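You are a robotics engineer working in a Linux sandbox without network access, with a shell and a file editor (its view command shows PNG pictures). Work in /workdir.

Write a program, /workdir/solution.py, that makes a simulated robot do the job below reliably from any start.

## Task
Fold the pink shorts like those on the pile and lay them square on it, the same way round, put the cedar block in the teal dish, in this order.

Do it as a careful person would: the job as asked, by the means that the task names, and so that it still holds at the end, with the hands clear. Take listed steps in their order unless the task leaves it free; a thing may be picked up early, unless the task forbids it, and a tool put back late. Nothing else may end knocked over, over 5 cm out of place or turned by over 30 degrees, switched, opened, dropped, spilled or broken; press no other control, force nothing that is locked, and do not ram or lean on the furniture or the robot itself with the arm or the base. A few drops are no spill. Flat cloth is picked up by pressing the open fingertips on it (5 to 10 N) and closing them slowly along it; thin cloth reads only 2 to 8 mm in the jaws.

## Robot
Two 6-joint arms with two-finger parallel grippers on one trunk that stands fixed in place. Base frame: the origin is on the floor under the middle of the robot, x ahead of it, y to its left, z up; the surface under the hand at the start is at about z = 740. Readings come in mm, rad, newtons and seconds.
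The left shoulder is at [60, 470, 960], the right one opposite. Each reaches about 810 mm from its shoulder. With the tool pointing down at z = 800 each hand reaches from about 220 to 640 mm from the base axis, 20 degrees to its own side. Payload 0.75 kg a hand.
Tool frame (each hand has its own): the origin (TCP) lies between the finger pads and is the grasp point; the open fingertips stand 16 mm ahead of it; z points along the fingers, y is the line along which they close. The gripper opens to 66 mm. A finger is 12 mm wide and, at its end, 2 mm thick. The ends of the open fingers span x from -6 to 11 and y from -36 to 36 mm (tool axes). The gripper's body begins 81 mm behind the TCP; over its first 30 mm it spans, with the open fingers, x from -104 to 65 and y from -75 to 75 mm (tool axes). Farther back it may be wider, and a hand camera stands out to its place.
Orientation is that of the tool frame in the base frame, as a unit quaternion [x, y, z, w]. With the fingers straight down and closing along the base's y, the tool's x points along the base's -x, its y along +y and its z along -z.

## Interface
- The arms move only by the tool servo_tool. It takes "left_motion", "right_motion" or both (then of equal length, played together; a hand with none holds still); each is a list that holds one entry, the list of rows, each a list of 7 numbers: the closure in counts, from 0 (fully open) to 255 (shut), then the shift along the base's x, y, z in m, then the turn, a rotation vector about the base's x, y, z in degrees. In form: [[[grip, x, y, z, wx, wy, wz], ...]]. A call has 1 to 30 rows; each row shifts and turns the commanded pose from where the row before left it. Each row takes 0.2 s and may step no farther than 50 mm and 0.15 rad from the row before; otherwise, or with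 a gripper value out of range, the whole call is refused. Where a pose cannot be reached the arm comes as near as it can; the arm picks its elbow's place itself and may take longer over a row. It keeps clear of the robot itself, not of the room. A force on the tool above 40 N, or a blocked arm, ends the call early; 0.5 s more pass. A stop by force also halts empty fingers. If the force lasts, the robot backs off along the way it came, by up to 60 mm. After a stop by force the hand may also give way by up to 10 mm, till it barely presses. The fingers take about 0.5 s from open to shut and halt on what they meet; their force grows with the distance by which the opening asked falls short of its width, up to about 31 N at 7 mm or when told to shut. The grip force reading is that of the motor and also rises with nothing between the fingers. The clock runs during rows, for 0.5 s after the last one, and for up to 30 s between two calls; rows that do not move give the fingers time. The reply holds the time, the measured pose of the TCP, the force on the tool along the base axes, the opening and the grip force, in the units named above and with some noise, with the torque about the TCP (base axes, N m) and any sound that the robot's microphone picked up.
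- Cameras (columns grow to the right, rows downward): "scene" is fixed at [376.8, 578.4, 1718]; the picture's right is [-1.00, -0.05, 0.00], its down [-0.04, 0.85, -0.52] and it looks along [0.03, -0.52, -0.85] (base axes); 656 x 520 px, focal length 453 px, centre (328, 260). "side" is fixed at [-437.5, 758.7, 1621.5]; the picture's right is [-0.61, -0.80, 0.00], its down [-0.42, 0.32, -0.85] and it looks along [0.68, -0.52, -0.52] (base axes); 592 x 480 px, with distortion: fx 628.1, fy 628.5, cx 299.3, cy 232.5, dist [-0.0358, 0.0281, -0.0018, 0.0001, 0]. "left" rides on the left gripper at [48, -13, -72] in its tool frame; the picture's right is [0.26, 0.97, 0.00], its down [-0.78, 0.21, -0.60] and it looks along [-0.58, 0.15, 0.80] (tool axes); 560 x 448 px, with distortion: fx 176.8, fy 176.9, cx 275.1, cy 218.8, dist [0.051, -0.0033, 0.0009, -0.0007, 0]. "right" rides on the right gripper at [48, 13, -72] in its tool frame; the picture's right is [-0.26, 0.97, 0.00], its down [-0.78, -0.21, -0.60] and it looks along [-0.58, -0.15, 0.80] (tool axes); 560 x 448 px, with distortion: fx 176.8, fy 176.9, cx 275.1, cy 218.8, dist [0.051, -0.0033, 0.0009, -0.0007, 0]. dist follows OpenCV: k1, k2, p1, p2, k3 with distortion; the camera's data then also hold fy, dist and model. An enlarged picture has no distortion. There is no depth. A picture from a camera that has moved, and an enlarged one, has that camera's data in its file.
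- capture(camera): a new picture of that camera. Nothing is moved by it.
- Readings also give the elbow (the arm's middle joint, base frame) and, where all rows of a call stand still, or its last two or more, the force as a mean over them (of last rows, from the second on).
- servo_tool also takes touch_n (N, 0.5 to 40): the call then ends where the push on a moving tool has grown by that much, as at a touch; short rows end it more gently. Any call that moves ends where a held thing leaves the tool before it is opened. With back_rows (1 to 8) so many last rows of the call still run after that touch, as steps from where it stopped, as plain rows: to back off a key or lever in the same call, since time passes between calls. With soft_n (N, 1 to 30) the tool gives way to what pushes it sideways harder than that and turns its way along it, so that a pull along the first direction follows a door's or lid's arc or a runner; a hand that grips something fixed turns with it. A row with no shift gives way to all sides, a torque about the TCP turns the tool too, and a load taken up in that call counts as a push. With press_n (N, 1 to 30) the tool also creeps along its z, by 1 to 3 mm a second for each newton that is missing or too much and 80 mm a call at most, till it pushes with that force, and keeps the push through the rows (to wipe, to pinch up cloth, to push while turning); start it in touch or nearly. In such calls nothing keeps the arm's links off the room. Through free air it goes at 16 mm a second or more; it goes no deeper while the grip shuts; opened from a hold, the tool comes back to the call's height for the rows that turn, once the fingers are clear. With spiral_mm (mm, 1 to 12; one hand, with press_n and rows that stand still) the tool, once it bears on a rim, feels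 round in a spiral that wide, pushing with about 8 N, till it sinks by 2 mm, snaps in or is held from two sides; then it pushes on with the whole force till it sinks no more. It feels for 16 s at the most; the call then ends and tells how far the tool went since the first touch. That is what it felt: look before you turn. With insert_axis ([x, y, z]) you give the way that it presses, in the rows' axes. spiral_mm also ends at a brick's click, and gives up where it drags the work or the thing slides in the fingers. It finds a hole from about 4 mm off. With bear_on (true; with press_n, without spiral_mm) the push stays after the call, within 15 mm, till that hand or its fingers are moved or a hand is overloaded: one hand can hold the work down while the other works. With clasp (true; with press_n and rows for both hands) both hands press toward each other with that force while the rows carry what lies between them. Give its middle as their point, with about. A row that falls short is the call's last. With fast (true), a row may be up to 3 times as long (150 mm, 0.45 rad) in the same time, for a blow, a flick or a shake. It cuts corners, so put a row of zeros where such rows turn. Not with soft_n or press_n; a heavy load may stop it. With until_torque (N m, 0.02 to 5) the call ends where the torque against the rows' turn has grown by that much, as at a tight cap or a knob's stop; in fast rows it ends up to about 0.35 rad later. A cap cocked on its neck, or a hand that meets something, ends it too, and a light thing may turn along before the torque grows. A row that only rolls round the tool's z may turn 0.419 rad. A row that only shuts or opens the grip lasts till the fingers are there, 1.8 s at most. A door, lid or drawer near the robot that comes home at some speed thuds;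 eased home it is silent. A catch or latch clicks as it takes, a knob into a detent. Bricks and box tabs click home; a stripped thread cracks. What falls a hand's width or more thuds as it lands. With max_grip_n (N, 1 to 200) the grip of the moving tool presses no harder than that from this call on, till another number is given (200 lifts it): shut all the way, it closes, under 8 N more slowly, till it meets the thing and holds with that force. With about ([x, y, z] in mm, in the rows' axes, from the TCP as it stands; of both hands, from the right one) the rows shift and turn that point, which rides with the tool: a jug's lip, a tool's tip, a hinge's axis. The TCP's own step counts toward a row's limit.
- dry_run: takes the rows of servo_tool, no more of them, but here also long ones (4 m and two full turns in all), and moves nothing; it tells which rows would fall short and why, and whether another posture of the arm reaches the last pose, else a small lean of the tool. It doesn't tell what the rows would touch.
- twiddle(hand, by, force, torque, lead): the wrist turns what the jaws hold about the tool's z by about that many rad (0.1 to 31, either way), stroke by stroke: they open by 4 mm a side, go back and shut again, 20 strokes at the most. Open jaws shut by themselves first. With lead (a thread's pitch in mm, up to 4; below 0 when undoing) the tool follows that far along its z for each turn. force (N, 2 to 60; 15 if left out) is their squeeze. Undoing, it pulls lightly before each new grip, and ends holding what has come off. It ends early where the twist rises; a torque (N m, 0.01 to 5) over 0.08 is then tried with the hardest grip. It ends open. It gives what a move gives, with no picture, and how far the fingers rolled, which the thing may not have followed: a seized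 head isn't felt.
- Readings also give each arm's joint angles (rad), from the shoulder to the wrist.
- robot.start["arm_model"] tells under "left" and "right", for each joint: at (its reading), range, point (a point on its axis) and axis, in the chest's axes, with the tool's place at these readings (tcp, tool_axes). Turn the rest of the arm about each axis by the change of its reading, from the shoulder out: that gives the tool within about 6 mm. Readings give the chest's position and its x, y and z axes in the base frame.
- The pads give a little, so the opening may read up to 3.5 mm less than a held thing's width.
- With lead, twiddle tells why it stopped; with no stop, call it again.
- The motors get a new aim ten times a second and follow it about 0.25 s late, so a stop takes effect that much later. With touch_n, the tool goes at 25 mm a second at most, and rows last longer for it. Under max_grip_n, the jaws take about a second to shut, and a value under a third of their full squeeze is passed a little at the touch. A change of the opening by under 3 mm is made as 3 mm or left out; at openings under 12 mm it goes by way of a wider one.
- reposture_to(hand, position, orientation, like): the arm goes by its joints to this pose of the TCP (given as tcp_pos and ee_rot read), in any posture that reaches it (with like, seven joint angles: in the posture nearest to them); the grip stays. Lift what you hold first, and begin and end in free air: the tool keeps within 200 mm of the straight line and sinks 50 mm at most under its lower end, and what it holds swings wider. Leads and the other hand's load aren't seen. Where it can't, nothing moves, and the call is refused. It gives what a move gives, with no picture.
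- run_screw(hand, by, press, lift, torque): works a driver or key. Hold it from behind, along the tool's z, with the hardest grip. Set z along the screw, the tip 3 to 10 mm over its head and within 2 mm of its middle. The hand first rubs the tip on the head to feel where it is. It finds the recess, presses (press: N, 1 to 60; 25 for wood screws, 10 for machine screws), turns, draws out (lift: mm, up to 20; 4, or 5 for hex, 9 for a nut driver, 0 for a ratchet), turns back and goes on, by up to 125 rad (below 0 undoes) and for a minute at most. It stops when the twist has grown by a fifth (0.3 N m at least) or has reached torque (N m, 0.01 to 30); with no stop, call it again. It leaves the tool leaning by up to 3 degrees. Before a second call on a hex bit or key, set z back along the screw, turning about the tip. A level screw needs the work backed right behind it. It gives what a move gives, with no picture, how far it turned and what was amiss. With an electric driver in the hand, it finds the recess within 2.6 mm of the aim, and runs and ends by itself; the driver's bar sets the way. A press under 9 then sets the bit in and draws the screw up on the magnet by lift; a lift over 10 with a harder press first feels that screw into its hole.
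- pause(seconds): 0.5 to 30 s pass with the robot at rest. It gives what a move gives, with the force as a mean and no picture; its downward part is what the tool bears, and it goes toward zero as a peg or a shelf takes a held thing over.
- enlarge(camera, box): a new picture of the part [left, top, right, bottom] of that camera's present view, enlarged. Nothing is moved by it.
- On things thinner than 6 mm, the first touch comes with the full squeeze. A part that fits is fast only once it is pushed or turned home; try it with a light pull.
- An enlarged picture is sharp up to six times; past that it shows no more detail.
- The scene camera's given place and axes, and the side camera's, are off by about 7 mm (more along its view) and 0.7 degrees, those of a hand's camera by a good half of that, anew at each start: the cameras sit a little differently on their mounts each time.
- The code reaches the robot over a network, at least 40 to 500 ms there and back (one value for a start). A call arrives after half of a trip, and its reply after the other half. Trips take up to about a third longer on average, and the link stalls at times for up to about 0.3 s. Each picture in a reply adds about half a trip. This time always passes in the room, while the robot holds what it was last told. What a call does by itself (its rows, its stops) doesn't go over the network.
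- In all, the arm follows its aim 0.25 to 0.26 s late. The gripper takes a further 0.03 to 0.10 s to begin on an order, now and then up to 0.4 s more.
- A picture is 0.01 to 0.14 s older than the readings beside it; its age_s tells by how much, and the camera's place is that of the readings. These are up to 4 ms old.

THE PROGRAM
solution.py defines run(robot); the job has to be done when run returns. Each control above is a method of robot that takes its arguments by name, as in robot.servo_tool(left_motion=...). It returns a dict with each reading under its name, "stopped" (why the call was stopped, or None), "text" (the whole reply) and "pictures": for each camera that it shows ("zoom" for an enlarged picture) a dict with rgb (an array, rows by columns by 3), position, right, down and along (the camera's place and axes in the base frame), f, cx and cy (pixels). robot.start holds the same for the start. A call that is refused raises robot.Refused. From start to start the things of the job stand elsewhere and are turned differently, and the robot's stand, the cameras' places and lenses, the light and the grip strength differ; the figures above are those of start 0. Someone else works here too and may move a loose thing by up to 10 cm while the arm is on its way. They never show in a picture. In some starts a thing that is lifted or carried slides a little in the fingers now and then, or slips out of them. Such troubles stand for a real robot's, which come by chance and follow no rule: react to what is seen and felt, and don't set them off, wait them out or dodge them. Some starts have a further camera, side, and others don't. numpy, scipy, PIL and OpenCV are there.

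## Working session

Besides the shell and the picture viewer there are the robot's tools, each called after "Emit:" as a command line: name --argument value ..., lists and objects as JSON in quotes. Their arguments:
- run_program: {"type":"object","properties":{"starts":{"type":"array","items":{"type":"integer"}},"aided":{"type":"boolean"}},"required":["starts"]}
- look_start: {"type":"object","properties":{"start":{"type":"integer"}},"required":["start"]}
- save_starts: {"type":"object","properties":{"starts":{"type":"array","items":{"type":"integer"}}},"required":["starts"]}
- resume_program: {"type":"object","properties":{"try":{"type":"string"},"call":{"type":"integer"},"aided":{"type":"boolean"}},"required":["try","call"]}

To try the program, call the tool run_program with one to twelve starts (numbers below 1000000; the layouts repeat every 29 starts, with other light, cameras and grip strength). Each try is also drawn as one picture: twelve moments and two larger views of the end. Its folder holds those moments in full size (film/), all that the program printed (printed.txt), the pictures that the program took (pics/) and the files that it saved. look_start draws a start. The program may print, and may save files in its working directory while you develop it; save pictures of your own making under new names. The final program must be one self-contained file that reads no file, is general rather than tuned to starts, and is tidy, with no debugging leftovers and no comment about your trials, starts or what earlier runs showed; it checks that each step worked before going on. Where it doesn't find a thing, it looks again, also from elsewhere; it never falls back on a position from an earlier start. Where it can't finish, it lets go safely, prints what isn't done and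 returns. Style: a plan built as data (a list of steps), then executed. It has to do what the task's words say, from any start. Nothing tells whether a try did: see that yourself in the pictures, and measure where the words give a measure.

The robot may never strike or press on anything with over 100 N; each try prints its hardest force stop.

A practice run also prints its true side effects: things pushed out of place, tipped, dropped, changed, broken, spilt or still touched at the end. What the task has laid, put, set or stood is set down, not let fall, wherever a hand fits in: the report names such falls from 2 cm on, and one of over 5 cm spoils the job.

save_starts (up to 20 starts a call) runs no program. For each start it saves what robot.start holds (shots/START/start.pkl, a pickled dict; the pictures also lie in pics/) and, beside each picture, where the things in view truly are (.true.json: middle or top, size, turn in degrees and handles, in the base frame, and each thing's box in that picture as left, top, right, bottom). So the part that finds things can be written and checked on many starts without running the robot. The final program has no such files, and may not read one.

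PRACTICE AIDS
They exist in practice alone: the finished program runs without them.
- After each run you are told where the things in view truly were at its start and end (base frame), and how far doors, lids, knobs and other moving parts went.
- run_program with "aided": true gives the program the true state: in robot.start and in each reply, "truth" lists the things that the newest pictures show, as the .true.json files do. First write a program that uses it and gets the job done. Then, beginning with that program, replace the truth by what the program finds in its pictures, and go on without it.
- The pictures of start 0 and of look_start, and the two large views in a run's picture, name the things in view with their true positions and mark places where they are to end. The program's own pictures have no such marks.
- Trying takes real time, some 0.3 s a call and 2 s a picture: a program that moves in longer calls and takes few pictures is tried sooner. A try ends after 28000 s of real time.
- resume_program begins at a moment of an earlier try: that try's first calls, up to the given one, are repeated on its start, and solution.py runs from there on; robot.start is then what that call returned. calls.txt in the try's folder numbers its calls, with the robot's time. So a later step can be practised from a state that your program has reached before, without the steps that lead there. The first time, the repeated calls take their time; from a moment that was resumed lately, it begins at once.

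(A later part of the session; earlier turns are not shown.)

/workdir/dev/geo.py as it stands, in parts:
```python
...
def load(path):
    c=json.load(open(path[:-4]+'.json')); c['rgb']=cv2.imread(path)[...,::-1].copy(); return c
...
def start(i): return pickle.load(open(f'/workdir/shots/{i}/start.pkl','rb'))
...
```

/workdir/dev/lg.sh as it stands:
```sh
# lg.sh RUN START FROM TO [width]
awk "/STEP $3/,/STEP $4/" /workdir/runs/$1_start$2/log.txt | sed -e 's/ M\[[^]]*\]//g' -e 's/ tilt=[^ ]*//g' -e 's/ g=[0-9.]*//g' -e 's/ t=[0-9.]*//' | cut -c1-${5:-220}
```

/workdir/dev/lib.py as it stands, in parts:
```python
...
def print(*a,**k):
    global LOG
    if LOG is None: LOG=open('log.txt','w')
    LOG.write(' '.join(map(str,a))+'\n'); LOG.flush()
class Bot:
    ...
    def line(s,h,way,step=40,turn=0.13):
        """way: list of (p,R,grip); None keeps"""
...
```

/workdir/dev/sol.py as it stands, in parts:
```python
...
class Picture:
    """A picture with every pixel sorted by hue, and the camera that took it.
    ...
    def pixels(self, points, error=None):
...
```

```bash
cd /workdir && cat dev/harness.py; ls runs/032_start96 runs/032_start96/film | head -60
```

```text
"""logging only"""
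import os,sys,time,pickle,numpy as np,json
START=int(os.getcwd().split('start')[-1].split('_')[0])
LOG=open('log.txt','w'); T0=time.time(); truth={}; ST={}
def log(*a): LOG.write(' '.join(map(str,a))+'\n'); LOG.flush()
def I(a,n=0): return str((np.round(np.array(a,float),n) if n else np.round(np.array(a,float)).astype(int)).tolist()).replace(' ','')
class Wrap:
    def __init__(s,r): s._r=r; s.start=r.start; s.Refused=r.Refused; s.n=0; s.take(r.start)
    def take(s,r):
        for t in r.get('truth') or []: truth.setdefault(t['name'],{}).update(t)
    def __getattr__(s,k):
        f=getattr(s._r,k)
        def call(**kw):
            r=f(**kw); s.n+=1; s.take(r)
            if k=='servo_tool':
                a=ST['job'].arms; fr=sys._getframe(1)
                while fr.f_code.co_name in('move','grip','<genexpr>'): fr=fr.f_back
                o=[]
                for h in('left','right'):
                    if h+'_motion' in kw:
                        from scipy.spatial.transform import Rotation as R
                        tip=np.array(r[h+'_tcp_pos'])+R.from_quat(r[h+'_ee_rot']).apply([0,0,16])
                        Q=R.from_quat(r[h+'_ee_rot']); o.append(f"{h[0]}{I(tip+a.offset[h])} e{I(tip-a.sent[h][0])} F{I(r[h+'_contact_force'])} w={r[h+'_grip_width']} g={r[h+'_grasp_force']} M{I(r[h+'_torque'],2)} a{I((Q*a.sent[h][1].inv()).as_rotvec(degrees=True),1)} tilt={np.degrees(np.arcsin((a.skew[h]*Q).apply([0,1,0])[2])):.1f}")
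                x=' | '.join(l[:200] for l in r['text'].split('\n') if ': [' not in l and not l.startswith(('t:','left_g','right_g','stopped','stops so')))
                log(s.n,f"{fr.f_code.co_name}:{fr.f_lineno} t={r['t']}",*o,('!! '+(r['stopped'] or '')[:80]+x) if r['stopped'] or x else '')
            return r
        return call
def install(m,robot):
    w=Wrap(robot); names={id(v):k for k,v in vars(m).items() if type(v).__name__=='Shape'}
    def note(kind,*a):
        if kind=='job': ST['job']=a[0]
        elif kind=='find':
            shape,pose,match,share,P=a; e=ST['job'].eyes.errors; n=names.get(id(shape),'PACKET'); t=''
            tn={'PILE':'folded blue shorts','PACKET':'folded blue shorts','BLOCK':'cedar block','DISH':'teal dish'}.get(n)
            if tn and 'centre' in truth.get(tn,{}): t='err'+I([*(pose[:2]-truth[tn]['centre'][:2]),(pose[2]-truth[tn]['yaw']+45)%90-45],1)
            log(' FIND',n,I(pose,1),t,round(float(match),2),round(float(share),2),*[p.camera[0]+I(p.error-e[p.camera],1)+'off'+I(p.error[3:]) for p in P if p.camera in('left','right')])
        elif kind=='snap':
            for c in ('scene',)+(('right',) if a[0] in('end','test','failed','test2','hang2','pressed','shut') else ()): w.capture(camera=c)
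            t=truth.get('pink shorts')
            if t:
                log(' SNAP',a[0],w.n,I(t['own_corners']),I(t['neck']),t['top_z'])
                b=truth.get('folded blue shorts')
                if a[0] in('end','hang2','laid2','final') and b:
                    F=m.Frame(*b['centre'][:2],b['yaw']+90); P=np.array(t['own_corners']+[t['neck']]); q=F.local(P)+[139,-158.5]
                    log(' RESULT',a[0],'HR,HL,WL,WR,S',I(np.c_[q,P[:,2]-772]),t['top_z']-772,'C'+I(F.local(np.array(t['corners']))+[139,-158.5]),'pile',I(b['centre'][:2]),b['yaw']+90)
            pickle.dump((ST['job'].eyes.errors,truth,ST['job'].pile),open('state.pkl','wb')) if 0 else None
            json.dump(dict(errors={k:v.tolist() for k,v in ST['job'].eyes.errors.items()},truth=truth,pile=ST['job'].pile and [ST['job'].pile.x,ST['job'].pile.y,ST['job'].pile.yaw]),open('state.json','w'))
        elif kind=='truth':
            w.capture(camera='scene'); t=truth['pink shorts']; return np.array(t['own_corners']+[t['neck']])
        elif kind=='step':
            log('STEP',a[0],f'W={time.time()-T0:.0f}')
            if a[0]=='centre_shorts':
                j=ST['job']; t=truth.get('pink shorts')
                log(' CAL',I(j.shorts,1),t and I(j.shorts[:2]-t['neck'][:2]),*[k+I(v,1) for k,v in j.eyes.errors.items()],I(list(j.arms.offset.values())))
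            if a[0]=='fetch_pile': note('snap','halved')
        else: log(' '+kind,*[I(x,1) if not isinstance(x,str) else x for x in a])
    m.note=note; m.print=lambda *a:(log('PRINT',*a),print(*a))
    return w
runs/032_start96:
calls.txt
film
film.png
log.txt
pics
printed.txt
solution.py
state.json

runs/032_start96/film:
00_0s.png
01_24s.png
02_47s.png
03_73s.png
04_104s.png
05_133s.png
06_151s.png
07_188s.png
08_217s.png
09_226s.png
10_262s.png
11_274s.png
```

```bash
cd /workdir && for d in runs/032_start* runs/027_start*; do echo -n "$(basename $d): "; grep -E 'push:' $d/log.txt | grep -v 'r\[[-0-9]*,[-0-9]*,[89][0-9][0-9]\]' | sed -E 's/.* r\[([-0-9]*),([-0-9]*),([0-9]*)\] e\[([-0-9]*),([-0-9]*),([-0-9]*)\] F\[([-0-9]*),([-0-9]*),([-0-9]*)\].*/\3(\6,\9)/' | tr '\n' ' '; echo; done; ls shots | tr '\n' ' '; ls shots/0; cat shots/0/pics/*scene.true.json | head -c 1500
```

```text
032_start10: 
032_start101: 742(-1,-2) 742(-4,-6) 745(-3,-8) 745(-3,-6) 745(2,-1) 742(-1,-3) 747(1,2) 748(3,3) 756(4,1) 741(-5,-7) 746(-3,-6) 747(-2,-6) 748(-4,-6) 750(-1,-7) 751(3,-3) 751(6,-3) 
032_start104: 742(-1,-2) 742(-4,-5) 743(-5,-6) 744(-6,-7) 743(0,-1) 742(-3,-2) 744(-3,-1) 750(1,4) 748(-4,2) 740(-11,-7) 744(-10,-6) 748(-8,-7) 743(-9,-6) 748(-6,-6) 749(-4,-4) 749(-2,-3) 
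032_start107: 746(3,-1) 744(1,-6) 744(0,-4) 745(-1,-8) 747(4,2) 746(3,5) 746(3,2) 745(2,2) 741(-11,-1) 741(-15,-4) 745(-14,-6) 749(-11,-8) 741(-11,-3) 744(-11,-7) 746(-10,-6) 748(-8,-6) 735(-8,-2) 738(-11,-1) 739(-4,-3) 742(-6,-7) 745(-4,-8) 746(-4,-6) 
032_start111: 743(0,-4) 744(-1,-7) 745(-1,-6) 746(-1,-4) 747(4,2) 746(3,4) 745(3,4) 745(2,3) 746(-6,-2) 741(-11,-5) 744(-11,-8) 748(-8,-6) 741(-11,-7) 748(-7,-7) 749(-4,-5) 750(-2,-4) 
032_start114: 743(0,0) 744(0,-7) 745(-1,-6) 746(-1,-6) 746(3,1) 746(3,4) 746(3,4) 746(3,6) 746(-6,0) 741(-11,-6) 742(-13,-7) 748(-9,-7) 741(-11,-4) 746(-9,-6) 750(-5,-7) 750(-2,-6) 744(1,2) 742(-2,0) 742(-4,-4) 743(-6,0) 
032_start117: 743(0,-6) 747(2,-6) 746(2,-4) 747(2,-7) 748(5,0) 747(6,5) 746(6,6) 745(5,8) 757(5,3) 744(-2,0) 745(-2,0) 748(0,0) 749(-3,-6) 753(3,-5) 752(6,-4) 751(9,0) 
032_start21: 743(0,-2) 745(0,-8) 747(1,-7) 746(2,-6) 748(5,1) 746(4,5) 746(5,3) 745(4,5) 746(-6,-2) 741(-11,-7) 745(-10,-6) 749(-6,-4) 740(-12,-6) 749(-7,-6) 750(-4,-5) 750(-1,-7) 739(-4,-2) 739(-8,-6) 742(-9,-6) 747(-7,-5) 
032_start36: 745(2,-5) 746(2,-6) 746(3,-8) 747(4,-2) 749(6,3) 746(6,5) 746(5,5) 744(4,5) 751(-1,3) 742(-7,-1) 741(-10,-1) 746(-8,-1) 743(-9,-6) 750(-4,-5) 750(-2,-4) 750(0,-2) 
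032_start83: 742(-1,-4) 744(-1,-8) 746(-1,-7) 746(-1,-6) 746(3,2) 745(1,5) 744(0,2) 746(1,3) 746(-6,0) 742(-9,-4) 743(-11,-7) 746(-10,-6) 742(-10,-5) 746(-8,-6) 750(-4,-6) 748(-4,-6) 734(-9,-5) 742(-8,-2) 745(-8,-8) 747(-6,-5) 742(-1,1) 742(-3,-1) 742(-5,-3) 742(-7,-5) 
032_start93: 742(-1,-1) 743(-2,-7) 746(-1,-7) 746(-1,-1) 745(2,0) 744(1,2) 747(2,3) 746(2,3) 757(5,3) 742(-3,-7) 742(-5,-8) 748(-2,-5) 746(-6,-7) 751(-2,-6) 752(2,-5) 751(5,-1) 
032_start96: 748(5,0) 748(6,0) 748(7,2) 748(8,10) 750(7,8) 749(9,8) 748(10,20) 748(11,7) 739(-13,-4) 743(-13,-6) 746(-12,-6) 749(-9,-6) 741(-11,-6) 746(-9,-5) 748(-7,-4) 749(-4,-4) 740(-3,0) 740(-6,0) 741(-9,-1) 745(-8,-7) 
027_start19: 745(2,-2) 745(1,0) 745(0,-2) 745(0,-3) 746(3,-3) 745(2,-2) 745(2,1) 748(4,2) 753(1,4) 742(-6,-4) 742(-8,-8) 747(-6,-6) 748(-4,-5) 748(-3,-6) 748(-2,-7) 747(-1,-7) 
027_start21: 
027_start3: 748(5,-3) 746(4,-6) 747(5,1) 747(6,5) 750(7,4) 747(6,5) 745(5,6) 745(4,4) 744(-8,-3) 741(-13,-6) 746(-11,-6) 749(-8,-7) 741(-11,-5) 748(-7,-6) 750(-4,-7) 750(-1,-6) 
027_start60: 742(-1,-4) 745(0,-8) 745(0,-5) 746(0,-7) 748(5,2) 746(4,7) 745(4,5) 745(3,6) 753(1,2) 741(-7,-1) 746(-5,0) 750(-1,-6) 746(-6,-7) 752(0,-6) 752(4,-3) 753(8,0) 
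027_start71: 744(1,-1) 744(0,-7) 744(-1,-6) 745(-1,-5) 745(2,2) 745(2,6) 746(2,4) 745(2,4) 757(5,1) 742(-3,-6) 747(-1,-6) 749(1,-6) 748(-4,-6) 752(1,-4) 753(5,-5) 752(8,-2) 
027_start73: 740(-3,-4) 741(-6,-6) 743(-7,-10) 747(-4,-7) 745(2,0) 741(-2,-5) 742(-4,-3) 750(1,5) 756(4,2) 741(-5,-6) 746(-3,-7) 748(-1,-7) 747(-5,-7) 751(0,-7) 752(4,-4) 751(7,-1) 
027_start80: 745(2,-2) 745(1,-6) 750(6,3) 746(4,2) 752(0,3) 742(-7,-1) 742(-9,0) 746(-8,0) 743(-9,-7) 750(-4,-6) 751(0,-3) 751(3,-1) 
027_start83: 742(-1,-5) 744(-1,-7) 746(0,-6) 746(0,-8) 746(3,0) 745(1,3) 745(1,4) 746(1,3) 750(-2,3) 742(-8,0) 743(-10,-1) 747(-8,0) 745(-7,0) 749(-4,-1) 748(-3,0) 748(-2,-1) 737(-6,-6) 743(-6,-1) 745(-5,-8) 747(-4,-5) 
027_start89: 743(0,-4) 744(-1,-7) 745(-1,-6) 746(-1,-7) 747(4,1) 746(3,7) 746(3,5) 745(3,6) 745(-7,0) 741(-12,-3) 744(-11,-7) 749(-8,-7) 740(-12,-7) 749(-6,-5) 750(-4,-4) 751(0,-4) 740(-3,-2) 740(-7,0) 741(-9,-2) 747(-6,-5) 
027_start93: 742(-1,-2) 743(-3,-7) 746(-1,-8) 746(-1,-6) 745(2,2) 745(1,3) 746(2,4) 744(0,3) 750(-2,3) 742(-7,-3) 742(-10,-5) 742(-12,-8) 742(-10,-4) 746(-9,-7) 748(-7,-7) 749(-5,-6) 
027_start96: 748(5,2) 748(6,2) 747(6,5) 747(7,4) 749(6,6) 749(7,8) 748(8,13) 747(9,17) 741(-11,-5) 745(-10,-5) 746(-10,-8) 749(-7,-7) 745(-7,-6) 748(-5,-4) 749(-2,-3) 749(0,-2) 
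027_start99: 744(1,-3) 744(-1,-5) 745(-1,-8) 746(0,-7) 748(5,2) 746(4,6) 746(4,4) 746(4,4) 751(-1,3) 743(-6,-3) 743(-8,-5) 746(-7,-6) 742(-10,-6) 748(-6,-6) 747(-6,-5) 746(-6,-7) 
0 1 10 11 12 13 14 15 16 17 18 19 2 20 21 22 23 24 25 26 27 28 29 3 30 31 32 33 34 35 36 37 38 39 4 5 6 7 8 9 pics
start.pkl
{"time_s": 0.0, "things": [{"name": "pink shorts", "centre": [426.0, 90.0, 743.0], "corners": [[668.0, 289.0, 746.0], [188.0, 407.0, 746.0], [188.0, -227.0, 746.0], [667.0, -105.0, 750.0]], "top_z": 757.0, "own_corners": [[188.0, -227.0, 746.0], [188.0, 407.0, 746.0], [668.0, 289.0, 746.0], [667.0, -105.0, 750.0]], "lies_open": 1.0, "neck": [668.0, 90.0, 743.0], "box": [206, 193, 432, 441]}, {"name": "cedar block", "centre": [622.0, -364.0, 751.0], "size": [55.0, 36.0, 22.0], "yaw": 84.0, "tilt": 0, "foot_top_z": [740.0, 762.0], "box": [257, 139, 273, 159]}, {"name": "teal dish", "top": [558.0, 427.0, 744.0], "size": [96.0, 96.0], "yaw": -95.0}, {"name": "folded blue shorts", "centre": [311.0, -415.0, 764.0], "size": [317.0, 278.0, 16.0], "yaw": -91.0, "tilt": 0, "foot_top_z": [756.0, 772.0], "box": [321, 102, 421, 180]}, {"name": "folded yellow shorts", "centre": [317.0, -420.0, 748.0], "size": [317.0, 278.0, 16.0], "yaw": -94.0, "tilt": 0, "foot_top_z": [740.0, 756.0], "box": [317, 117, 415, 184]}, {"name": "teal dish", "centre": [558.0, 427.0, 751.0], "size": [110.0, 110.0, 22.0], "yaw": -95.0, "tilt": 0, "foot_top_z": [740.0, 762.0], "box": [212, 408, 277, 474]}]}
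```

```bash
cd /workdir && cat > dev/edge.py <<'F'
import sys,glob,pickle,json,numpy as np,cv2
sys.path.insert(0,'/workdir/dev'); import sol as m
tiles=[]
for s in range(29):
    d=f'/workdir/shots/{s}'
    try: st=pickle.load(open(d+'/start.pkl','rb'))
    except Exception as e: print(s,e); continue
    T={}
    for f in glob.glob(d+'/pics/*.true.json')+glob.glob(d+'/*.true.json'):
        j=json.load(open(f)); j=j if isinstance(j,list) else j.get('things',j.get('truth',[]))
        for t in j: T.setdefault(t['name'],{}).update(t)
    b=T['folded blue shorts']; 
    P=[m.Picture(c,st['pictures'][c],np.zeros(6)) for c in ('scene','side') if c in st['pictures']]
    x,y=np.mgrid[800:50:-2.5,-250:-950:-2.5]; pts=np.stack([x,y,0*x+740],-1)
    p=P[0]; px=p.pixels(pts).astype(np.float32); im=cv2.remap(st['pictures']['scene']['rgb'],px[...,0],px[...,1],cv2.INTER_LINEAR)[...,::-1].copy()
    for yy in (-600,-700,-800): cv2.line(im,(int((-250-yy)/2.5),0),(int((-250-yy)/2.5),20),(0,255,0),1)
    cv2.putText(im,f"{s} {b['centre'][0]:.0f},{b['centre'][1]:.0f}",(3,290),0,0.5,(0,255,0),1)
    tiles.append(cv2.resize(im,(200,214)))
while len(tiles)%8: tiles.append(tiles[0]*0)
cv2.imwrite('/workdir/dev/v.png',np.vstack([np.hstack(tiles[i:i+8]) for i in range(0,len(tiles),8)]))
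F
python3 dev/edge.py
```

```text
Traceback (most recent call last):
  File "/workdir/dev/edge.py", line 12, in <module>
    b=T['folded blue shorts'];
      ~^^^^^^^^^^^^^^^^^^^^^^
KeyError: 'folded blue shorts'
```

```bash
cd /workdir && sed -i "s/    b=T\['folded blue shorts'\]; /    b=T.get('folded blue shorts',{'centre':[0,0]})/" dev/edge.py && python3 dev/edge.py
```

```text
(no output)
```

View /workdir/dev/v.png

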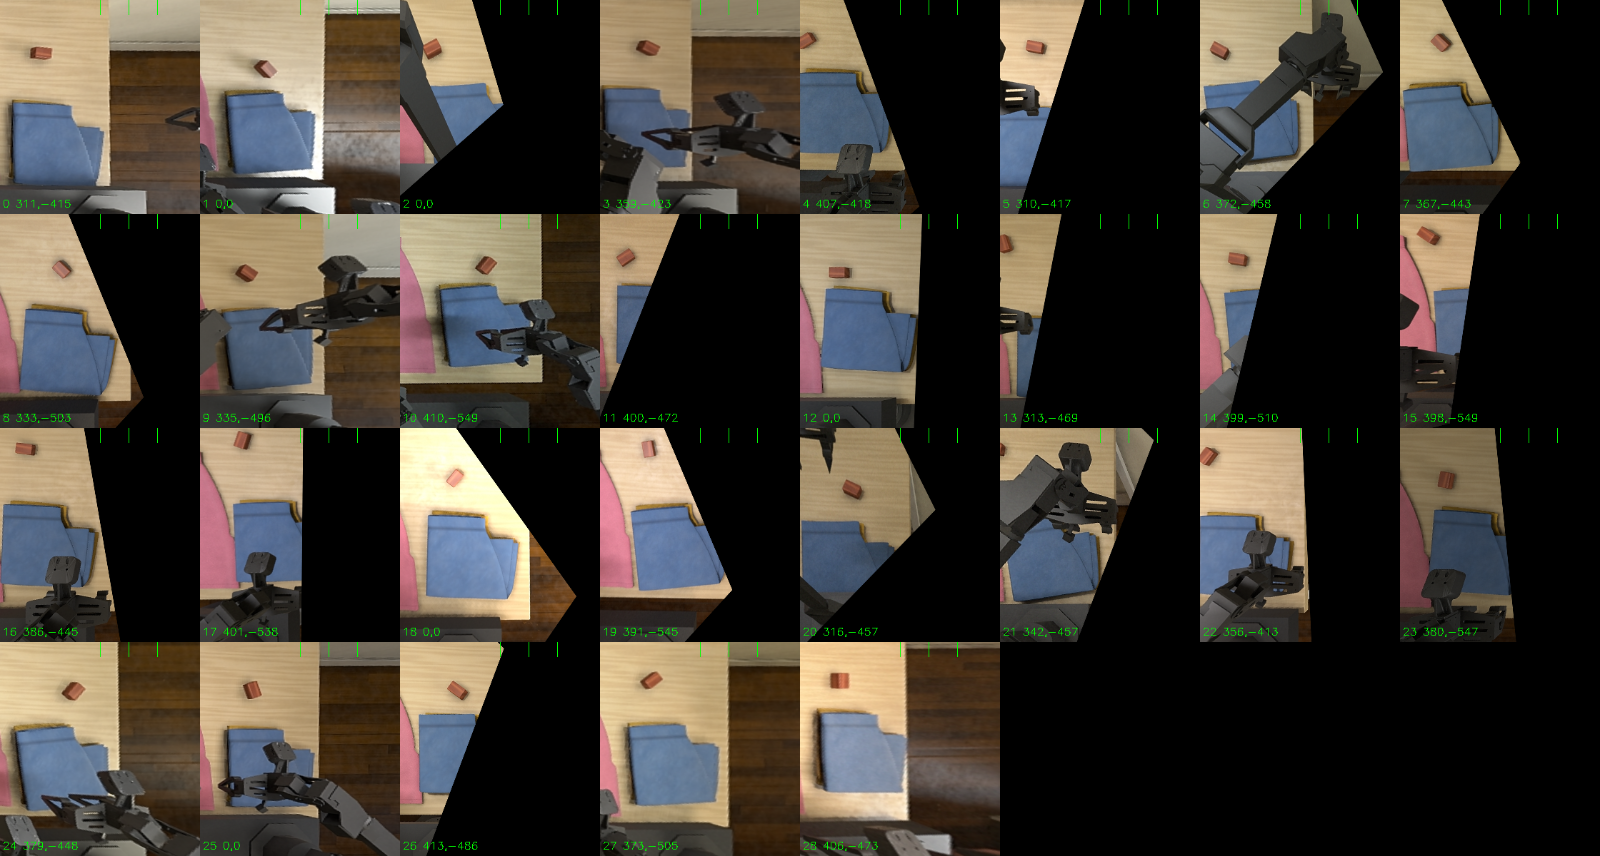

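```bash
cd /workdir && ls runs/032_start96/pics | tr '\n' ' '; grep -n 'passed its limit' runs/032_start96/calls.txt | cut -c1-400; grep -E 'goal|shove|back|FIND (PILE|PACKET)' runs/032_start*/log.txt | sed -E 's/runs.032_start//; s/log.txt://' | cut -c1-70 | awk -F/ '{a[$1]=a[$1] "\n   " $2} END{for(k in a) if (k==96||k==107||k==21||k==83||k==114) print k a[k]}'
```

```text
000_left.json 000_left.png 000_right.json 000_right.png 000_scene.json 000_scene.png 000_side.json 000_side.png 002_left.json 002_left.png 003_right.json 003_right.png 004_scene.json 004_scene.png 005_side.json 005_side.png 007_left.json 007_left.png 008_scene.json 008_scene.png 009_side.json 009_side.png 019_left.json 019_left.png 020_right.json 020_right.png 021_scene.json 021_scene.png 022_side.json 022_side.png 032_left.json 032_left.png 033_right.json 033_right.png 034_scene.json 034_scene.png 035_side.json 035_side.png 040_scene.json 040_scene.png 041_right.json 041_right.png 044_scene.json 044_scene.png 045_right.json 045_right.png 047_left.json 047_left.png 048_right.json 048_right.png 049_scene.json 049_scene.png 050_side.json 050_side.png 051_scene.json 051_scene.png 052_right.json 052_right.png 054_scene.json 054_scene.png 062_scene.json 062_scene.png 063_side.json 063_side.png 065_scene.json 065_scene.png 067_right.json 067_right.png 068_scene.json 068_scene.png 069_side.json 069_side.png 078_right.json 078_right.png 079_scene.json 079_scene.png 080_side.json 080_side.png 089_right.json 089_right.png 090_scene.json 090_scene.png 091_side.json 091_side.png 093_scene.json 093_scene.png 094_side.json 094_side.png 098_left.json 098_left.png 099_right.json 099_right.png 100_scene.json 100_scene.png 101_side.json 101_side.png 106_scene.json 106_scene.png 107_right.json 107_right.png 114_scene.json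 114_scene.png 115_right.json 115_right.png 117_scene.json 117_scene.png 118_right.json 118_right.png 121_scene.json 121_scene.png 122_right.json 122_right.png 124_scene.json 124_scene.png 125_side.json 125_side.png 127_scene.json 127_scene.png 128_side.json 128_side.png 130_scene.json 130_scene.png 131_side.json 131_side.png 133_scene.json 133_scene.png 134_side.json 134_side.png 136_scene.json 136_scene.png 137_side.json 137_side.png 139_scene.json 139_scene.png 140_side.json 140_side.png 142_scene.json 142_scene.png 143_side.json 143_side.png 145_scene.json 145_scene.png 153_scene.json 153_scene.png 154_right.json 154_right.png 155_right.json 155_right.png 156_scene.json 156_scene.png 157_side.json 157_side.png 165_right.json 165_right.png 166_scene.json 166_scene.png 167_side.json 167_side.png 175_right.json 175_right.png 176_scene.json 176_scene.png 177_side.json 177_side.png 185_right.json 185_right.png 186_scene.json 186_scene.png 187_side.json 187_side.png 190_right.json 190_right.png 191_scene.json 191_scene.png 192_side.json 192_side.png 195_right.json 195_right.png 196_scene.json 196_scene.png 197_side.json 197_side.png 210_left.json 210_left.png 211_scene.json 211_scene.png 212_side.json 212_side.png 215_left.json 215_left.png 216_scene.json 216_scene.png 217_side.json 217_side.png 223_left.json 223_left.png 224_scene.json 224_scene.png 225_side.json 225_side.png 232_left.json 232_left.png 233_scene.json 233_scene.png 234_side.json 234_side.png 235_scene.json 235_scene.png 21
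    FIND PILE [340.7,-455.1,10.2] err[-1.3,1.9,0.2] 0.85 0.81 r[1.0,0.
    goal [404.5,-202.1,9.2]
    n: shove [ 340.7 -455.1   10.2] way [ 31.9 126.5  -0.5] u -71;
    FIND PILE [368.5,-316.6,7.6] err[-2.5,2.4,0.6] 0.9 0.81 r[0.4,0.2,
    n: shove [ 368.5 -316.6    7.6] way [ 36.  114.6   1.6] u -64;
    FIND PILE [390.8,-197.0,4.9] err[-3.2,0.0,0.9] 0.89 0.87 r[-0.2,0.
    FIND PILE [392.3,-192.5,5.4] err[-1.7,4.5,1.4] 0.88 0.99 l[-0.9,0.
    n: shove [ 392.3 -192.5    5.4] way [ -25.8 -134.3    2.4] u 41;
    FIND PACKET [387.2,-331.8,6.4] err[3.2,3.2,1.4] 0.9 0.99 r[0.4,0.5
    n: shove [ 387.2 -331.8    6.4] way [ -46.5 -129.2    3.8] u 57;
    FIND PACKET [369.5,-466.6,7.3] err[3.5,-0.6,1.3] 0.88 0.99 r[0.9,0
    n: back 29;
    FIND PACKET [344.8,-470.1,8.5] err[3.8,-0.1,1.5] 0.88 0.99 r[1.1,0
83
    FIND PILE [333.7,-526.5,-0.2] err[-5.3,-5.5,-1.2] 0.82 1.0 r[0.8,-
    goal [415.3,-232.1,10.5]
    n: shove [ 3.337e+02 -5.265e+02 -2.000e-01] way [ 40.8 147.2   5.3
    FIND PILE [377.2,-378.3,0.5] err[-4.8,-7.3,-0.5] 0.87 0.99 r[0.7,-
    n: shove [ 377.2 -378.3    0.5] way [ 38.2 146.2  10. ] u -29;
    FIND PILE [405.7,-229.8,5.6] err[-4.3,-5.8,-0.4] 0.91 0.99 r[0.2,-
    FIND PILE [407.3,-232.1,6.2] err[-2.7,-8.1,0.2] 0.85 1.0 l[-0.4,-0
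    n: shove [ 407.3 -232.1    6.2] way [ -36.1 -150.2   -3.2] u 59;
    FIND PACKET [391.6,-399.7,2.5] err[-1.4,-9.7,0.5] 0.87 0.98 r[0.6,
    n: shove [ 391.6 -399.7    2.5] way [ -56.6 -132.8   -2.7] u 78;
    FIND PACKET [375.2,-550.3,-2.8] err[-2.8,-11.3,0.2] 0.77 0.87 r[0.
    n: shove [ 375.2 -550.3   -2.8] way [-40.2  17.8   2.6] u 40;
    FIND PACKET [374.7,-546.2,-3.0] err[-2.3,-12.2,0.0] 0.77 0.88 r[0.
    n: back 40;
    FIND PACKET [321.8,-541.3,-2.2] err[-3.2,-10.3,-0.2] 0.74 0.84 r[0
96
    FIND PILE [333.9,-488.1,6.6] err[-1.1,7.9,0.6] 0.78 0.73 r[0.2,-0.
    goal [406.0,-205.1,9.4]
    n: shove [ 333.9 -488.1    6.6] way [ 36.  141.5   1.4] u -57;
    FIND PILE [351.3,-327.9,12.6] err[0.3,4.1,0.6] 0.88 0.97 r[1.5,-0.
    n: shove [ 351.3 -327.9   12.6] way [ 54.7 122.9  -3.2] u -81;
    FIND PILE [354.1,-221.1,14.5] err[-0.9,3.9,0.5] 0.92 0.97 r[0.1,-0
    FIND PILE [352.7,-222.8,14.1] err[-2.3,2.2,0.1] 0.86 0.97 l[0.2,-0
    n: shove [ 352.7 -222.8   14.1] way [  -8.9 -135.7   -3.8] u 56;
    FIND PACKET [364.6,-376.4,8.3] err[3.6,-1.4,0.3] 0.9 1.0 r[1.6,0.1
    n: shove [ 364.6 -376.4    8.3] way [ -29.6 -117.7   -1.7] u 67;
    FIND PACKET [350.9,-513.9,-0.5] err[0.9,-9.9,-0.5] 0.82 0.97 r[2.6
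    n: shove [ 3.509e+02 -5.139e+02 -5.000e-01] way [-15.9  19.7   7.1
    FIND PACKET [352.4,-489.4,2.9] err[2.4,-7.4,-0.1] 0.81 0.98 r[2.7,
107
    FIND PILE [313.5,-456.9,-0.4] err[-2.5,0.1,-0.4] 0.76 0.64 r[1.9,
    goal [377.7,-236.5,6.1]
    n: shove [ 3.135e+02 -4.569e+02 -4.000e-01] way [ 32.1 110.2   3.
    FIND PILE [340.9,-339.6,1.6] err[-1.1,0.4,-0.4] 0.87 0.86 r[1.1,-
    n: shove [ 340.9 -339.6    1.6] way [ 36.8 103.1   4.5] u -50;
    FIND PILE [357.8,-230.2,1.5] err[-0.2,1.8,-0.5] 0.92 0.97 r[0.1,-
    FIND PILE [356.7,-231.5,1.7] err[-1.3,0.5,-0.3] 0.86 0.99 l[0.5,-
    n: shove [ 356.7 -231.5    1.7] way [ -13.6 -115.7   -1.1] u 25;
    FIND PACKET [353.6,-365.7,2.1] err[0.6,-4.7,0.1] 0.87 0.91 r[0.7,
    n: shove [ 353.6 -365.7    2.1] way [-24.1 -97.2  -2.6] u 51;
    FIND PACKET [338.5,-481.9,-3.8] err[-2.5,-6.9,0.2] 0.79 0.79 r[1.
    n: shove [ 338.5 -481.9   -3.8] way [-9.  19.   3.4] u 40;
    FIND PACKET [338.5,-481.9,-3.8] err[-2.5,-6.9,0.2] 0.78 0.8 r[1.5
    n: shove [ 338.5 -481.9   -3.8] way [-9.  19.   3.4] u 40;
    FIND PACKET [340.2,-465.0,-2.0] err[-1.8,-6.0,-0.0] 0.81 0.91 r[1
114
    FIND PILE [365.7,-502.4,3.4] err[-7.3,2.6,-0.6] 0.86 0.99 r[-2.4,
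    goal [420.0,-215.6,11.0]
    n: shove [ 365.7 -502.4    3.4] way [ 27.2 143.4   3.8] u -34;
    FIND PILE [392.0,-347.4,5.0] err[-9.0,2.6,-0.0] 0.9 0.99 r[-1.5,0
    n: shove [ 392.  -347.4    5. ] way [ 28.  131.8   6. ] u -38;
    FIND PILE [415.6,-208.3,9.5] err[-9.4,1.7,-0.5] 0.91 0.98 r[-0.4,
    FIND PILE [419.0,-209.6,9.1] err[-6.0,0.4,-0.9] 0.86 0.9 l[-0.2,1
    n: shove [ 419.  -209.6    9.1] way [ -26.7 -149.4   -2.8] u 57;
    FIND PACKET [417.3,-360.6,5.6] err[-1.7,0.4,-1.4] 0.89 1.0 r[-1.4
    n: shove [ 417.3 -360.6    5.6] way [ -51.6 -147.8   -2.2] u 74;
    FIND PACKET [402.2,-506.1,-0.2] err[-1.8,-1.1,-1.2] 0.83 1.0 r[-2
    n: back 37;
    FIND PACKET [365.7,-507.7,0.6] err[-2.3,-0.7,-1.4] 0.82 1.0 r[-2.
```

```bash
cd /workdir && python3 - <<'F'
from PIL import Image
d='runs/032_start96/'
ims=[Image.open(d+f).convert('RGB') for f in ('pics/078_right.png','pics/089_right.png','pics/090_scene.png','pics/091_side.png')]
W=Image.new('RGB',(1220,970))
for im,p in zip(ims,((0,0),(600,0),(0,450),(640,450))): W.paste(im,p)
W.save('dev/v.png')
F
grep -E '^ *(8[3-8])[ :]' runs/032_start96/calls.txt | cut -c1-420
```

```text
83 112.0 s servo_tool
84 115.6 s servo_tool
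85 115.7 s capture
86 116.1 s capture
87 116.5 s capture
88 117.0 s capture
```

View /workdir/dev/v.png

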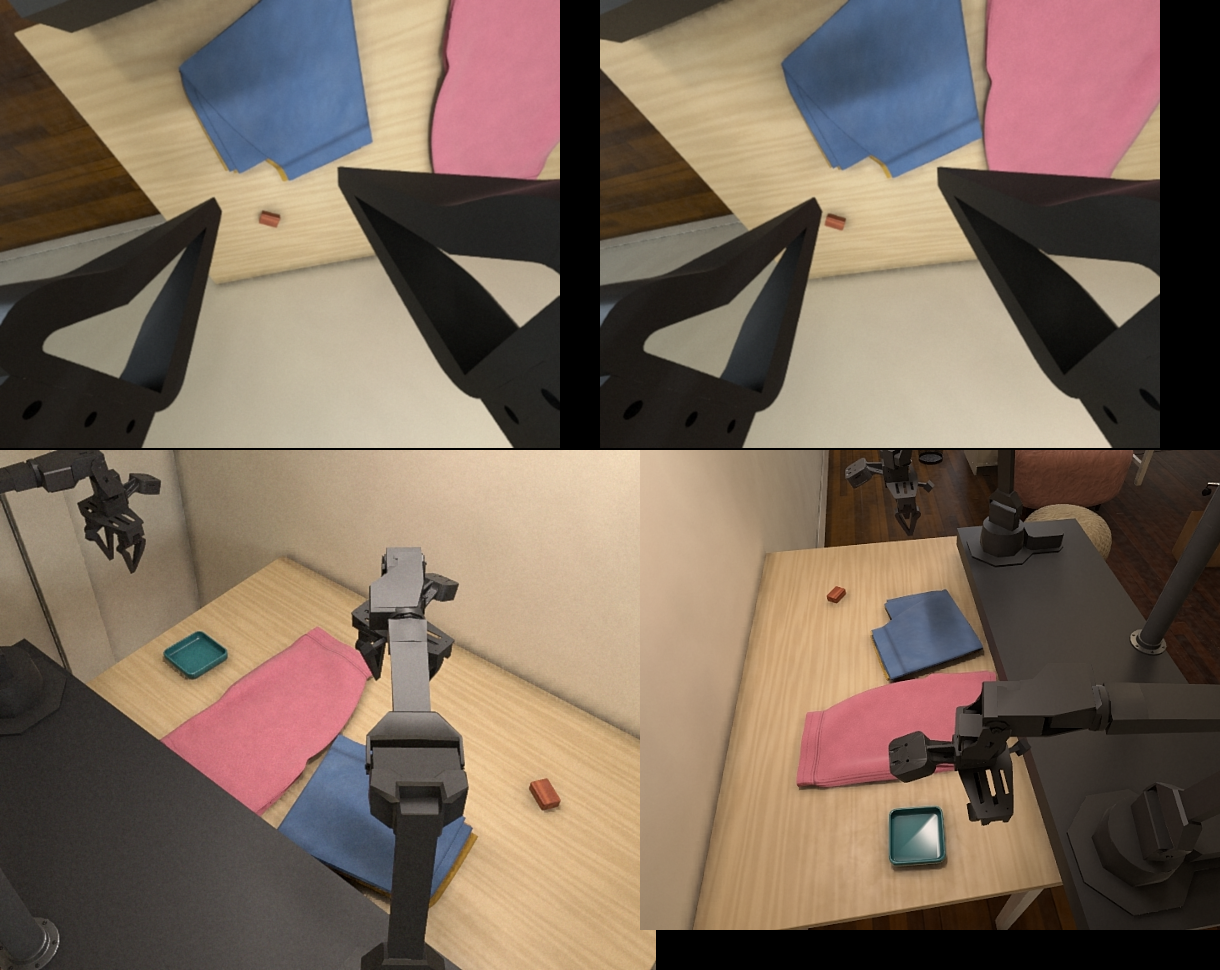

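```bash
cd /workdir && cat dev/foldgeo.py; python3 dev/foldgeo.py 032; bash dev/lg.sh 032 107 see_cross_line see_packet 250
```

```text
import re,glob,sys,json,numpy as np
np.set_printoptions(linewidth=200,suppress=True)
rows=[]
for d in sorted(sum([glob.glob(f'/workdir/runs/{r}_start*') for r in sys.argv[1:]],[])):
    L=open(d+'/log.txt').read().split('\n')
    def snap(tag,last=True):
        c=[l for l in L if l.startswith(' SNAP '+tag+' ')]
        if not c: return None
        p=c[-1].split(); return np.array(json.loads(p[3])+[json.loads(p[4])],float)
    H=snap('halved'); res=[l for l in L if l.startswith(' RESULT end')]
    if H is None or not res: continue
    R=np.array(json.loads(res[-1].split()[3]),float); R2=np.array(json.loads([l for l in L if l.startswith(' RESULT laid2')][-1].split()[3]),float)
    i=[k for k,l in enumerate(L) if l.startswith('STEP take_across')][0]
    sh=[l for l in L[i:] if ' pinch:' in l and ' l[' in l and ' r[' in l][-1]
    l,r=[np.array(json.loads(re.search(' '+h+r'(\[[^]]*\])',sh).group(1)),float)[:2] for h in 'lr']
    fit=json.loads([x for x in L if 'FIND HALVED' in x][-1].split()[2])
    v=(l-r)/np.linalg.norm(l-r); u=np.array([v[1],-v[0]])
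    q=(H[:,:2]-l)@np.array([u,v]).T; q[:,0]=abs(q[:,0])
    hem=q[:2].mean(0); W=q[2:4].mean(0); S=q[4]
    ang=lambda S,W:np.degrees(np.arctan2(W[0]-S[0],S[1]-W[1]))
    f=lambda R:np.array([R[:2,0].mean(),R[:2,1].mean()-R[4,1],R[4,0],R[2:4,0].mean(),R[2:4,1].mean()-R[4,1]])
    lw=[x for x in L[i:] if 'lay_on_pile:' in x][2]
    print(d[-11:].strip('/s').ljust(12),'pred hem u,dv | S u | W u,dv',np.array([hem[0],hem[1]-S[1],S[0],W[0],W[1]-S[1]]).round().astype(int),'Sv',int(S[1]),'laid',f(R2).round().astype(int),'end',f(R).round().astype(int),'Sv',int(R[4,1]),'Hv',int(R[:2,1].min()),re.findall(r'w=([\d.]+)',lw),np.round(fit[2:]))
    rows.append(np.r_[hem[0],hem[1]-S[1],S[0],W[0],W[1]-S[1],f(R2),f(R)])
A=np.array(rows); print(A.mean(0).round()); print(A.std(0).round()); print(np.corrcoef(A[:,1],A[:,6])[0,1],np.corrcoef(A[:,1],A[:,11])[0,1])
32_start101  pred hem u,dv | S u | W u,dv [ 211 -307  244  207 -162] Sv 85 laid [ 192 -286  277  265 -190] end [ 194 -288  277  266 -193] Sv -9 Hv -309 ['6.9', '6.8'] [  0. -10.  -1.   0.]
32_start104  pred hem u,dv | S u | W u,dv [ 200 -306  246  220 -140] Sv 81 laid [ 197 -290  284  272 -178] end [ 197 -290  284  273 -178] Sv -23 Hv -314 ['6.7', '7.2'] [-11.  -1. -18.  -8.]
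32_start107  pred hem u,dv | S u | W u,dv [ 213 -328  216  213 -143] Sv 75 laid [ 174 -326  256  261 -164] end [ 174 -326  256  261 -165] Sv -13 Hv -340 ['7.0', '7.3'] [ -3.  22. -18.  29.]
32_start111  pred hem u,dv | S u | W u,dv [ 209 -315  234  258 -183] Sv 84 laid [ 210 -296  278  267 -186] end [ 210 -298  277  268 -190] Sv -7 Hv -309 ['6.9', '6.5'] [ -6. -17. -13. -13.]
32_start114  pred hem u,dv | S u | W u,dv [ 195 -332  242  227 -154] Sv 91 laid [ 162 -289  290  280 -181] end [ 162 -290  289  279 -181] Sv -28 Hv -319 ['6.4', '6.7'] [ -8.   2.  -7. -11.]
32_start117  pred hem u,dv | S u | W u,dv [ 204 -320  238  224 -131] Sv 83 laid [ 186 -291  264  276 -180] end [ 187 -292  264  276 -181] Sv 1 Hv -304 ['7.0', '6.8'] [ -7.  -3. -14.  -5.]
032_start21  pred hem u,dv | S u | W u,dv [ 222 -342  207  236 -186] Sv 97 laid [ 224 -299  267  265 -188] end [ 224 -300  266  266 -190] Sv -3 Hv -303 ['7.3', '8.1'] [-10. -18. -27.  15.]
032_start36  pred hem u,dv | S u | W u,dv [ 211 -329  232  249 -188] Sv 78 laid [ 186 -316  252  258 -189] end [ 186 -315  252  257 -190] Sv 10 Hv -308 ['7.4', '7.8'] [  1.  -1.  13. -20.]
032_start83  pred hem u,dv | S u | W u,dv [ 217 -330  219  227 -164] Sv 92 laid [ 210 -303  276  262 -184] end [ 209 -304  277  262 -184] Sv -13 Hv -321 ['6.8', '7.4'] [ -7.   5. -28.  33.]
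032_start93  pred hem u,dv | S u | W u,dv [ 201 -327  225  253 -178] Sv 92 laid [ 178 -292  272  268 -184] end [ 178 -294  272  269 -186] Sv -15 Hv -314 ['6.1', '6.1'] [ -5.  -2. -13. -12.]
032_start96  pred hem u,dv | S u | W u,dv [ 207 -336  230  209 -156] Sv 89 laid [ 212 -295  279  272 -184] end [ 213 -297  282  272 -186] Sv -21 Hv -319 ['7.6', '7.4'] [ -6.   2. -15.  -8.]
[ 208. -325.  230.  229. -162.  194. -298.  272.  268. -183.  194. -300.  272.  268. -184.]
[ 7. 11. 12. 17. 19. 18. 12. 11.  6.  7. 18. 11. 11.  6.  7.]
0.36318151412783406 0.35967521539950165
STEP see_cross_line W=548
80 see_halved:684 l[213,599,917] e[-2,-1,7] F[0,0,4] w=65.9 a[-1.0,-0.3,-0.2] r[213,-675,911] e[-2,5,1] F[-2,3,1] w=65.9 a[0.4,-0.1,0.2] 
 FIND HALVED [697.7,224.8,-3.2,22.5,-17.8,29.1]  0.87 0.83
83 see_halved:687 l[335,424,1023] e[-5,4,3] F[-6,1,-4] w=65.9 a[-0.8,0.1,-0.2] r[338,-419,1019] e[-2,1,-1] F[-6,-2,-5] w=65.9 a[-0.0,-0.0,0.2] 
STEP measure_pile W=559
84 measure_pile:784 l[350,-36,929] e[-3,4,-1] F[-6,10,-1] w=65.9 a[0.5,1.6,-0.4] r[356,-294,929] e[-3,-3,-1] F[-6,-5,0] w=65.9 a[0.3,1.1,-0.3] 
 FIND PILE [356.7,-231.5,1.7] err[-1.3,0.5,-0.3] 0.86 0.99 l[0.5,-1.5,1.8,4.7,2.0,8.9]off[3,5,11] r[1.2,-0.7,-1.7,1.4,2.3,1.7]off[-1,1,3]
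STEP take_across W=570
89 press:423 l[440,172,767] e[-2,4,6] F[2,0,3] w=65.9 a[-0.2,1.5,-0.5] r[421,-4,750] e[-3,-4,-5] F[-11,-15,4] w=65.9 a[-0.7,0.8,0.3] 
90 press:427 l[439,171,741] e[-6,6,2] F[-7,4,4] w=65.9 a[0.1,2.1,-0.2] r[427,4,742] e[1,1,9] F[-5,-6,12] w=65.6 a[0.6,-0.2,-0.1] 
91 press:432 l[441,169,738] e[-4,4,6] F[-8,5,11] w=65.9 a[-0.4,1.9,-0.1] r[427,4,742] e[1,1,11] F[-6,-7,14] w=65.9 a[0.7,-0.1,-0.1] 
92 press:432 l[444,166,737] e[-1,1,13] F[-7,6,18] w=65.9 a[-1.0,1.8,0.4] 
 SNAP pressed 94 [[206,-74,755],[227,-63,741],[629,127,742],[677,29,749]] [669,219,753] 764.0
95 pinch:442 l[446,164,738] e[2,-1,13] F[-3,2,15] w=35.6 a[-1.3,1.4,0.3] r[431,6,742] e[4,3,11] F[7,9,12] w=35.4 a[1.6,-0.7,-0.1] 
96 pinch:443 l[440,169,757] e[-5,4,-8] F[10,-6,-8] w=34.6 a[0.3,2.5,-0.5] r[422,-6,749] e[-5,-8,-22] F[10,11,-7] w=34.6 a[-1.1,1.4,0.2] 
97 pinch:444 l[439,170,757] e[-6,4,-8] F[9,-4,-8] w=65.6 a[0.3,2.6,-0.7] r[421,-6,750] e[-5,-9,-22] F[5,6,-6] w=65.6 a[-1.1,1.5,0.2] 
98 pinch:445 l[442,166,738] e[-2,0,13] F[-8,5,16] w=65.6 a[-1.0,1.8,-0.3] r[427,2,742] e[1,-1,11] F[-10,-12,15] w=65.3 a[0.8,-0.0,0.1] 
99 pinch:446 l[446,164,738] e[2,-1,13] F[0,0,12] w=8.1 a[-1.1,1.2,0.2] r[431,4,742] e[4,1,11] F[4,5,13] w=7.6 a[1.4,-0.7,0.0] 
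 SNAP shut 101 [[252,-72,756],[268,-65,741],[628,125,741],[651,22,753]] [650,212,756] 786.0
102 take_across:812 l[436,166,777] e[-6,3,-8] F[11,-6,-9] w=7.0 a[0.4,2.9,-0.3] r[421,2,765] e[-3,-4,-20] F[11,15,-6] w=7.3 a[-0.5,1.4,0.5] 
 SNAP test2 104 [[248,-75,756],[265,-65,741],[628,121,741],[635,36,753]] [625,225,755] 820.0
STEP lay_on_pile W=819
105 lay_on_pile:862 l[439,165,1031] e[-3,2,-15] F[2,-2,-8] w=7.0 a[1.1,3.9,-0.6] r[424,8,1021] e[-1,2,-25] F[1,2,-6] w=7.3 a[-1.7,1.9,0.4] 
106 lay_on_pile:863 l[491,-159,1006] e[-9,-6,-11] F[-8,15,0] w=7.0 a[1.6,2.4,-1.4] r[517,-303,1017] e[-4,8,0] F[0,3,3] w=7.3 a[0.4,0.9,1.6] 
 SNAP hang2 108 [[510,-372,826],[544,-385,845],[510,-221,787],[566,-267,808]] [600,-119,827] 1040.0
 RESULT hang2 HR,HL,WL,WR,S [[286,-304,54],[320,-318,73],[291,-153,15],[346,-201,36],[385,-54,55]] 268.0 C[[285,-17],[264,-301],[320,-318],[388,-34]] pile [358,-232] 2.0
109 lay_on_pile:867 l[280,-158,798] e[7,3,4] F[0,1,3] w=7.0 a[-0.1,0.6,-0.2] r[296,-317,800] e[2,1,6] F[2,1,2] w=7.3 a[1.1,0.0,0.5] 
 n: off [ 18  30 -10  -1   7  99 -38  99  11  12]
 n: o 19 -8 5.2;
112 lay_on_pile:876 l[270,-148,791] e[9,3,-3] F[7,-16,0] w=7.3 a[0.1,0.5,-0.4] r[280,-307,798] e[0,1,4] F[4,3,-2] w=7.3 a[0.7,0.4,0.2] 
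 n: off [  8  14  -5   1   8 -27 -38  -1  99   9]
 n: o 10 -8 4.6;
115 lay_on_pile:876 l[265,-145,791] e[9,2,-3] F[7,-17,0] w=7.3 a[0.1,0.5,-0.4] r[267,-304,796] e[1,1,2] F[7,6,-7] w=7.3 a[0.7,0.5,0.2] 
 n: off [  4   1  -2   3   9 -29 -40  -5  -3   1]
 n: o 1 -6 2.6;
118 lay_on_pile:876 l[264,-145,791] e[8,3,-3] F[6,-17,0] w=7.3 a[0.2,0.6,-0.4] r[262,-304,795] e[1,1,1] F[7,7,-5] w=7.3 a[0.5,0.5,0.1] 
 n: off [  3  -3  -1   3   7 -31 -40  -7  -6  -3]
 n: o -3 -5 1.7;
 n: pulled [5. 5.] left [ 3. -4.] aside 14;
 SNAP laid2 121 [[397,-411,741],[399,-410,773],[482,-220,773],[478,-272,786]] [469,-83,787] 832.0
 RESULT laid2 HR,HL,WL,WR,S [[173,-340,-31],[175,-339,1],[264,-152,1],[258,-204,14],[256,-14,15]] 60.0 C[[56,-4],[27,-301],[170,-352],[257,5]] pile [357,-231] 2.0
122 lay_on_pile:880 l[262,-143,790] e[-2,4,-4] F[-1,1,0] w=20.5 a[0.5,1.7,-0.6] r[261,-306,795] e[-1,-1,1] F[2,3,0] w=20.5 a[0.3,0.5,0.1] 
123 lay_on_pile:881 l[223,-140,839] e[-1,8,-23] F[1,-3,-7] w=65.9 a[2.1,1.6,-0.4] r[220,-310,841] e[-2,-4,-1] F[1,-1,-7] w=65.9 a[-0.2,0.6,-0.0] 
124 lay_on_pile:882 l[212,-147,841] e[0,2,54] F[1,-1,4] w=65.9 a[0.2,1.1,-0.2] r[212,-306,832] e[2,0,45] F[1,1,5] w=65.9 a[0.7,-0.7,0.3] !! right hand out of reach, approached as far as the arm can: row 2 (row 2: the arm would meet the robot's body; 
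125 lay_on_pile:882 l[212,-147,835] e[0,2,48] F[-1,-2,4] w=65.9 a[0.2,1.2,-0.1] r[212,-306,832] e[2,0,45] F[1,1,4] w=65.9 a[0.7,-0.6,0.3] !! left hand out of reach, approached as far as the arm can: row 1 (row 1: the arm would meet the robot's body; 
126 lay_on_pile:883 l[208,-124,911] e[-4,4,-10] F[1,-4,-6] w=65.9 a[2.2,1.8,-0.4] r[210,-309,925] e[-1,-3,-7] F[0,1,-6] w=65.9 a[-0.8,0.5,0.1] 
STEP see_packet W=1175
```

```bash
cd /workdir && cat dev/mv.py; python3 dev/mv.py half 4 400 032 halved
```

```text
import sys,glob,cv2,json,numpy as np
sys.path.insert(0,'/workdir/dev')
from geo import *
import sol
# usage: mv.py view cols width run tags [starts]   view: scene/side/left/right (raw), top (scene from above), htop (right cam from above), ltop
view,cols,W,run,tags=sys.argv[1],int(sys.argv[2]),int(sys.argv[3]),sys.argv[4],sys.argv[5].split(','); ims=[]
ds=sorted(glob.glob(f'/workdir/runs/{run}_start*'),key=lambda f:int(f.split('start')[1]))
cam={'top':'scene','half':'scene','pack':'right','spack':'scene','ltop':'left','rtop':'right'}.get(view,view)
for d in ds:
    s=d.split('start')[1]
    if len(sys.argv)>6 and s not in sys.argv[6:]: continue
    L=open(d+'/log.txt').read().split('\n'); st=json.load(open(d+'/state.json')); caps=[int(l.split()[0]) for l in open(d+'/calls.txt') if 'capture' in l or 'enlarge' in l]; al=[f for f in sorted(glob.glob(f'{d}/pics/*.png')) if '/000_' not in f]; fs=[(n,f) for n,f in zip(caps,al) if f.endswith(cam+'.png')]
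    for tag in tags:
        n=int(tag) if tag.isdigit() else next((int(l.split()[2]) for l in L[::-1] if l.startswith(f' SNAP {tag} ')),None)
        if n is None: continue
        f=[f for k,f in fs if k<=n][-1]; p=load(f); im=p['rgb']; P=sol.Picture(cam,p,st['errors'][cam],np.array(p['position'])+100.2*np.array(p['along'])-12.7*np.array(p['down']) if cam in sol.HANDS else None)
        def rect(F,u,v,z,s):
            U,V=np.meshgrid(np.arange(*u,-s),np.arange(*v,-s),indexing='ij'); uv=P.pixels(F.at(U,V,z)).astype(np.float32)
            return cv2.remap(p['rgb'],uv[...,0],uv[...,1],cv2.INTER_CUBIC)
        if view in('top','ltop','rtop'): im=grid(rect(sol.Frame(0,0,0),(800,120),(480,-560),746,1.5),(120,800),(-560,480),1.5)
        elif view=='half': im=grid(rect(sol.Frame(0,0,0),(740,140),(300,-180),748,1),(140,740),(-180,300),1)
        elif view in('pack','spack'):
            t=[l for l in L if l.startswith(f' RESULT {tag} ')][-1].split(); im=rect(sol.Frame(*json.loads(t[-2]),float(t[-1])),(200,-200),(220,-220),783,.8); cv2.rectangle(im,(77,76),(473,424),(0,255,0),1)
        elif cam in('scene','side'):
            uv=project(p,np.array([[x,y,z] for x in(170,720) for y in(-480,330) for z in(740,950)]))
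            lo=np.maximum(np.nanmin(uv,0),0).astype(int); hi=np.minimum(np.nanmax(uv,0),im.shape[1::-1]).astype(int); im=im[lo[1]:hi[1],lo[0]:hi[0]]
        H=int(W*(0.8 if view in('scene','side','left','right') else im.shape[0]/im.shape[1])); k=min(W/im.shape[1],H/im.shape[0])
        im=cv2.resize(im,None,fx=k,fy=k,interpolation=cv2.INTER_AREA if k<1 else cv2.INTER_CUBIC); o=np.zeros((H,W,3),np.uint8); o[:im.shape[0],:im.shape[1]]=im[:H,:W]
        cv2.putText(o,f'{s} {tag}',(4,H-6),0,0.55,(0,255,0),2); ims.append(o)
while len(ims)%cols: ims.append(ims[0]*0)
cv2.imwrite('/workdir/dev/v.png',np.vstack([np.hstack(ims[i:i+cols]) for i in range(0,len(ims),cols)])[...,::-1])
```

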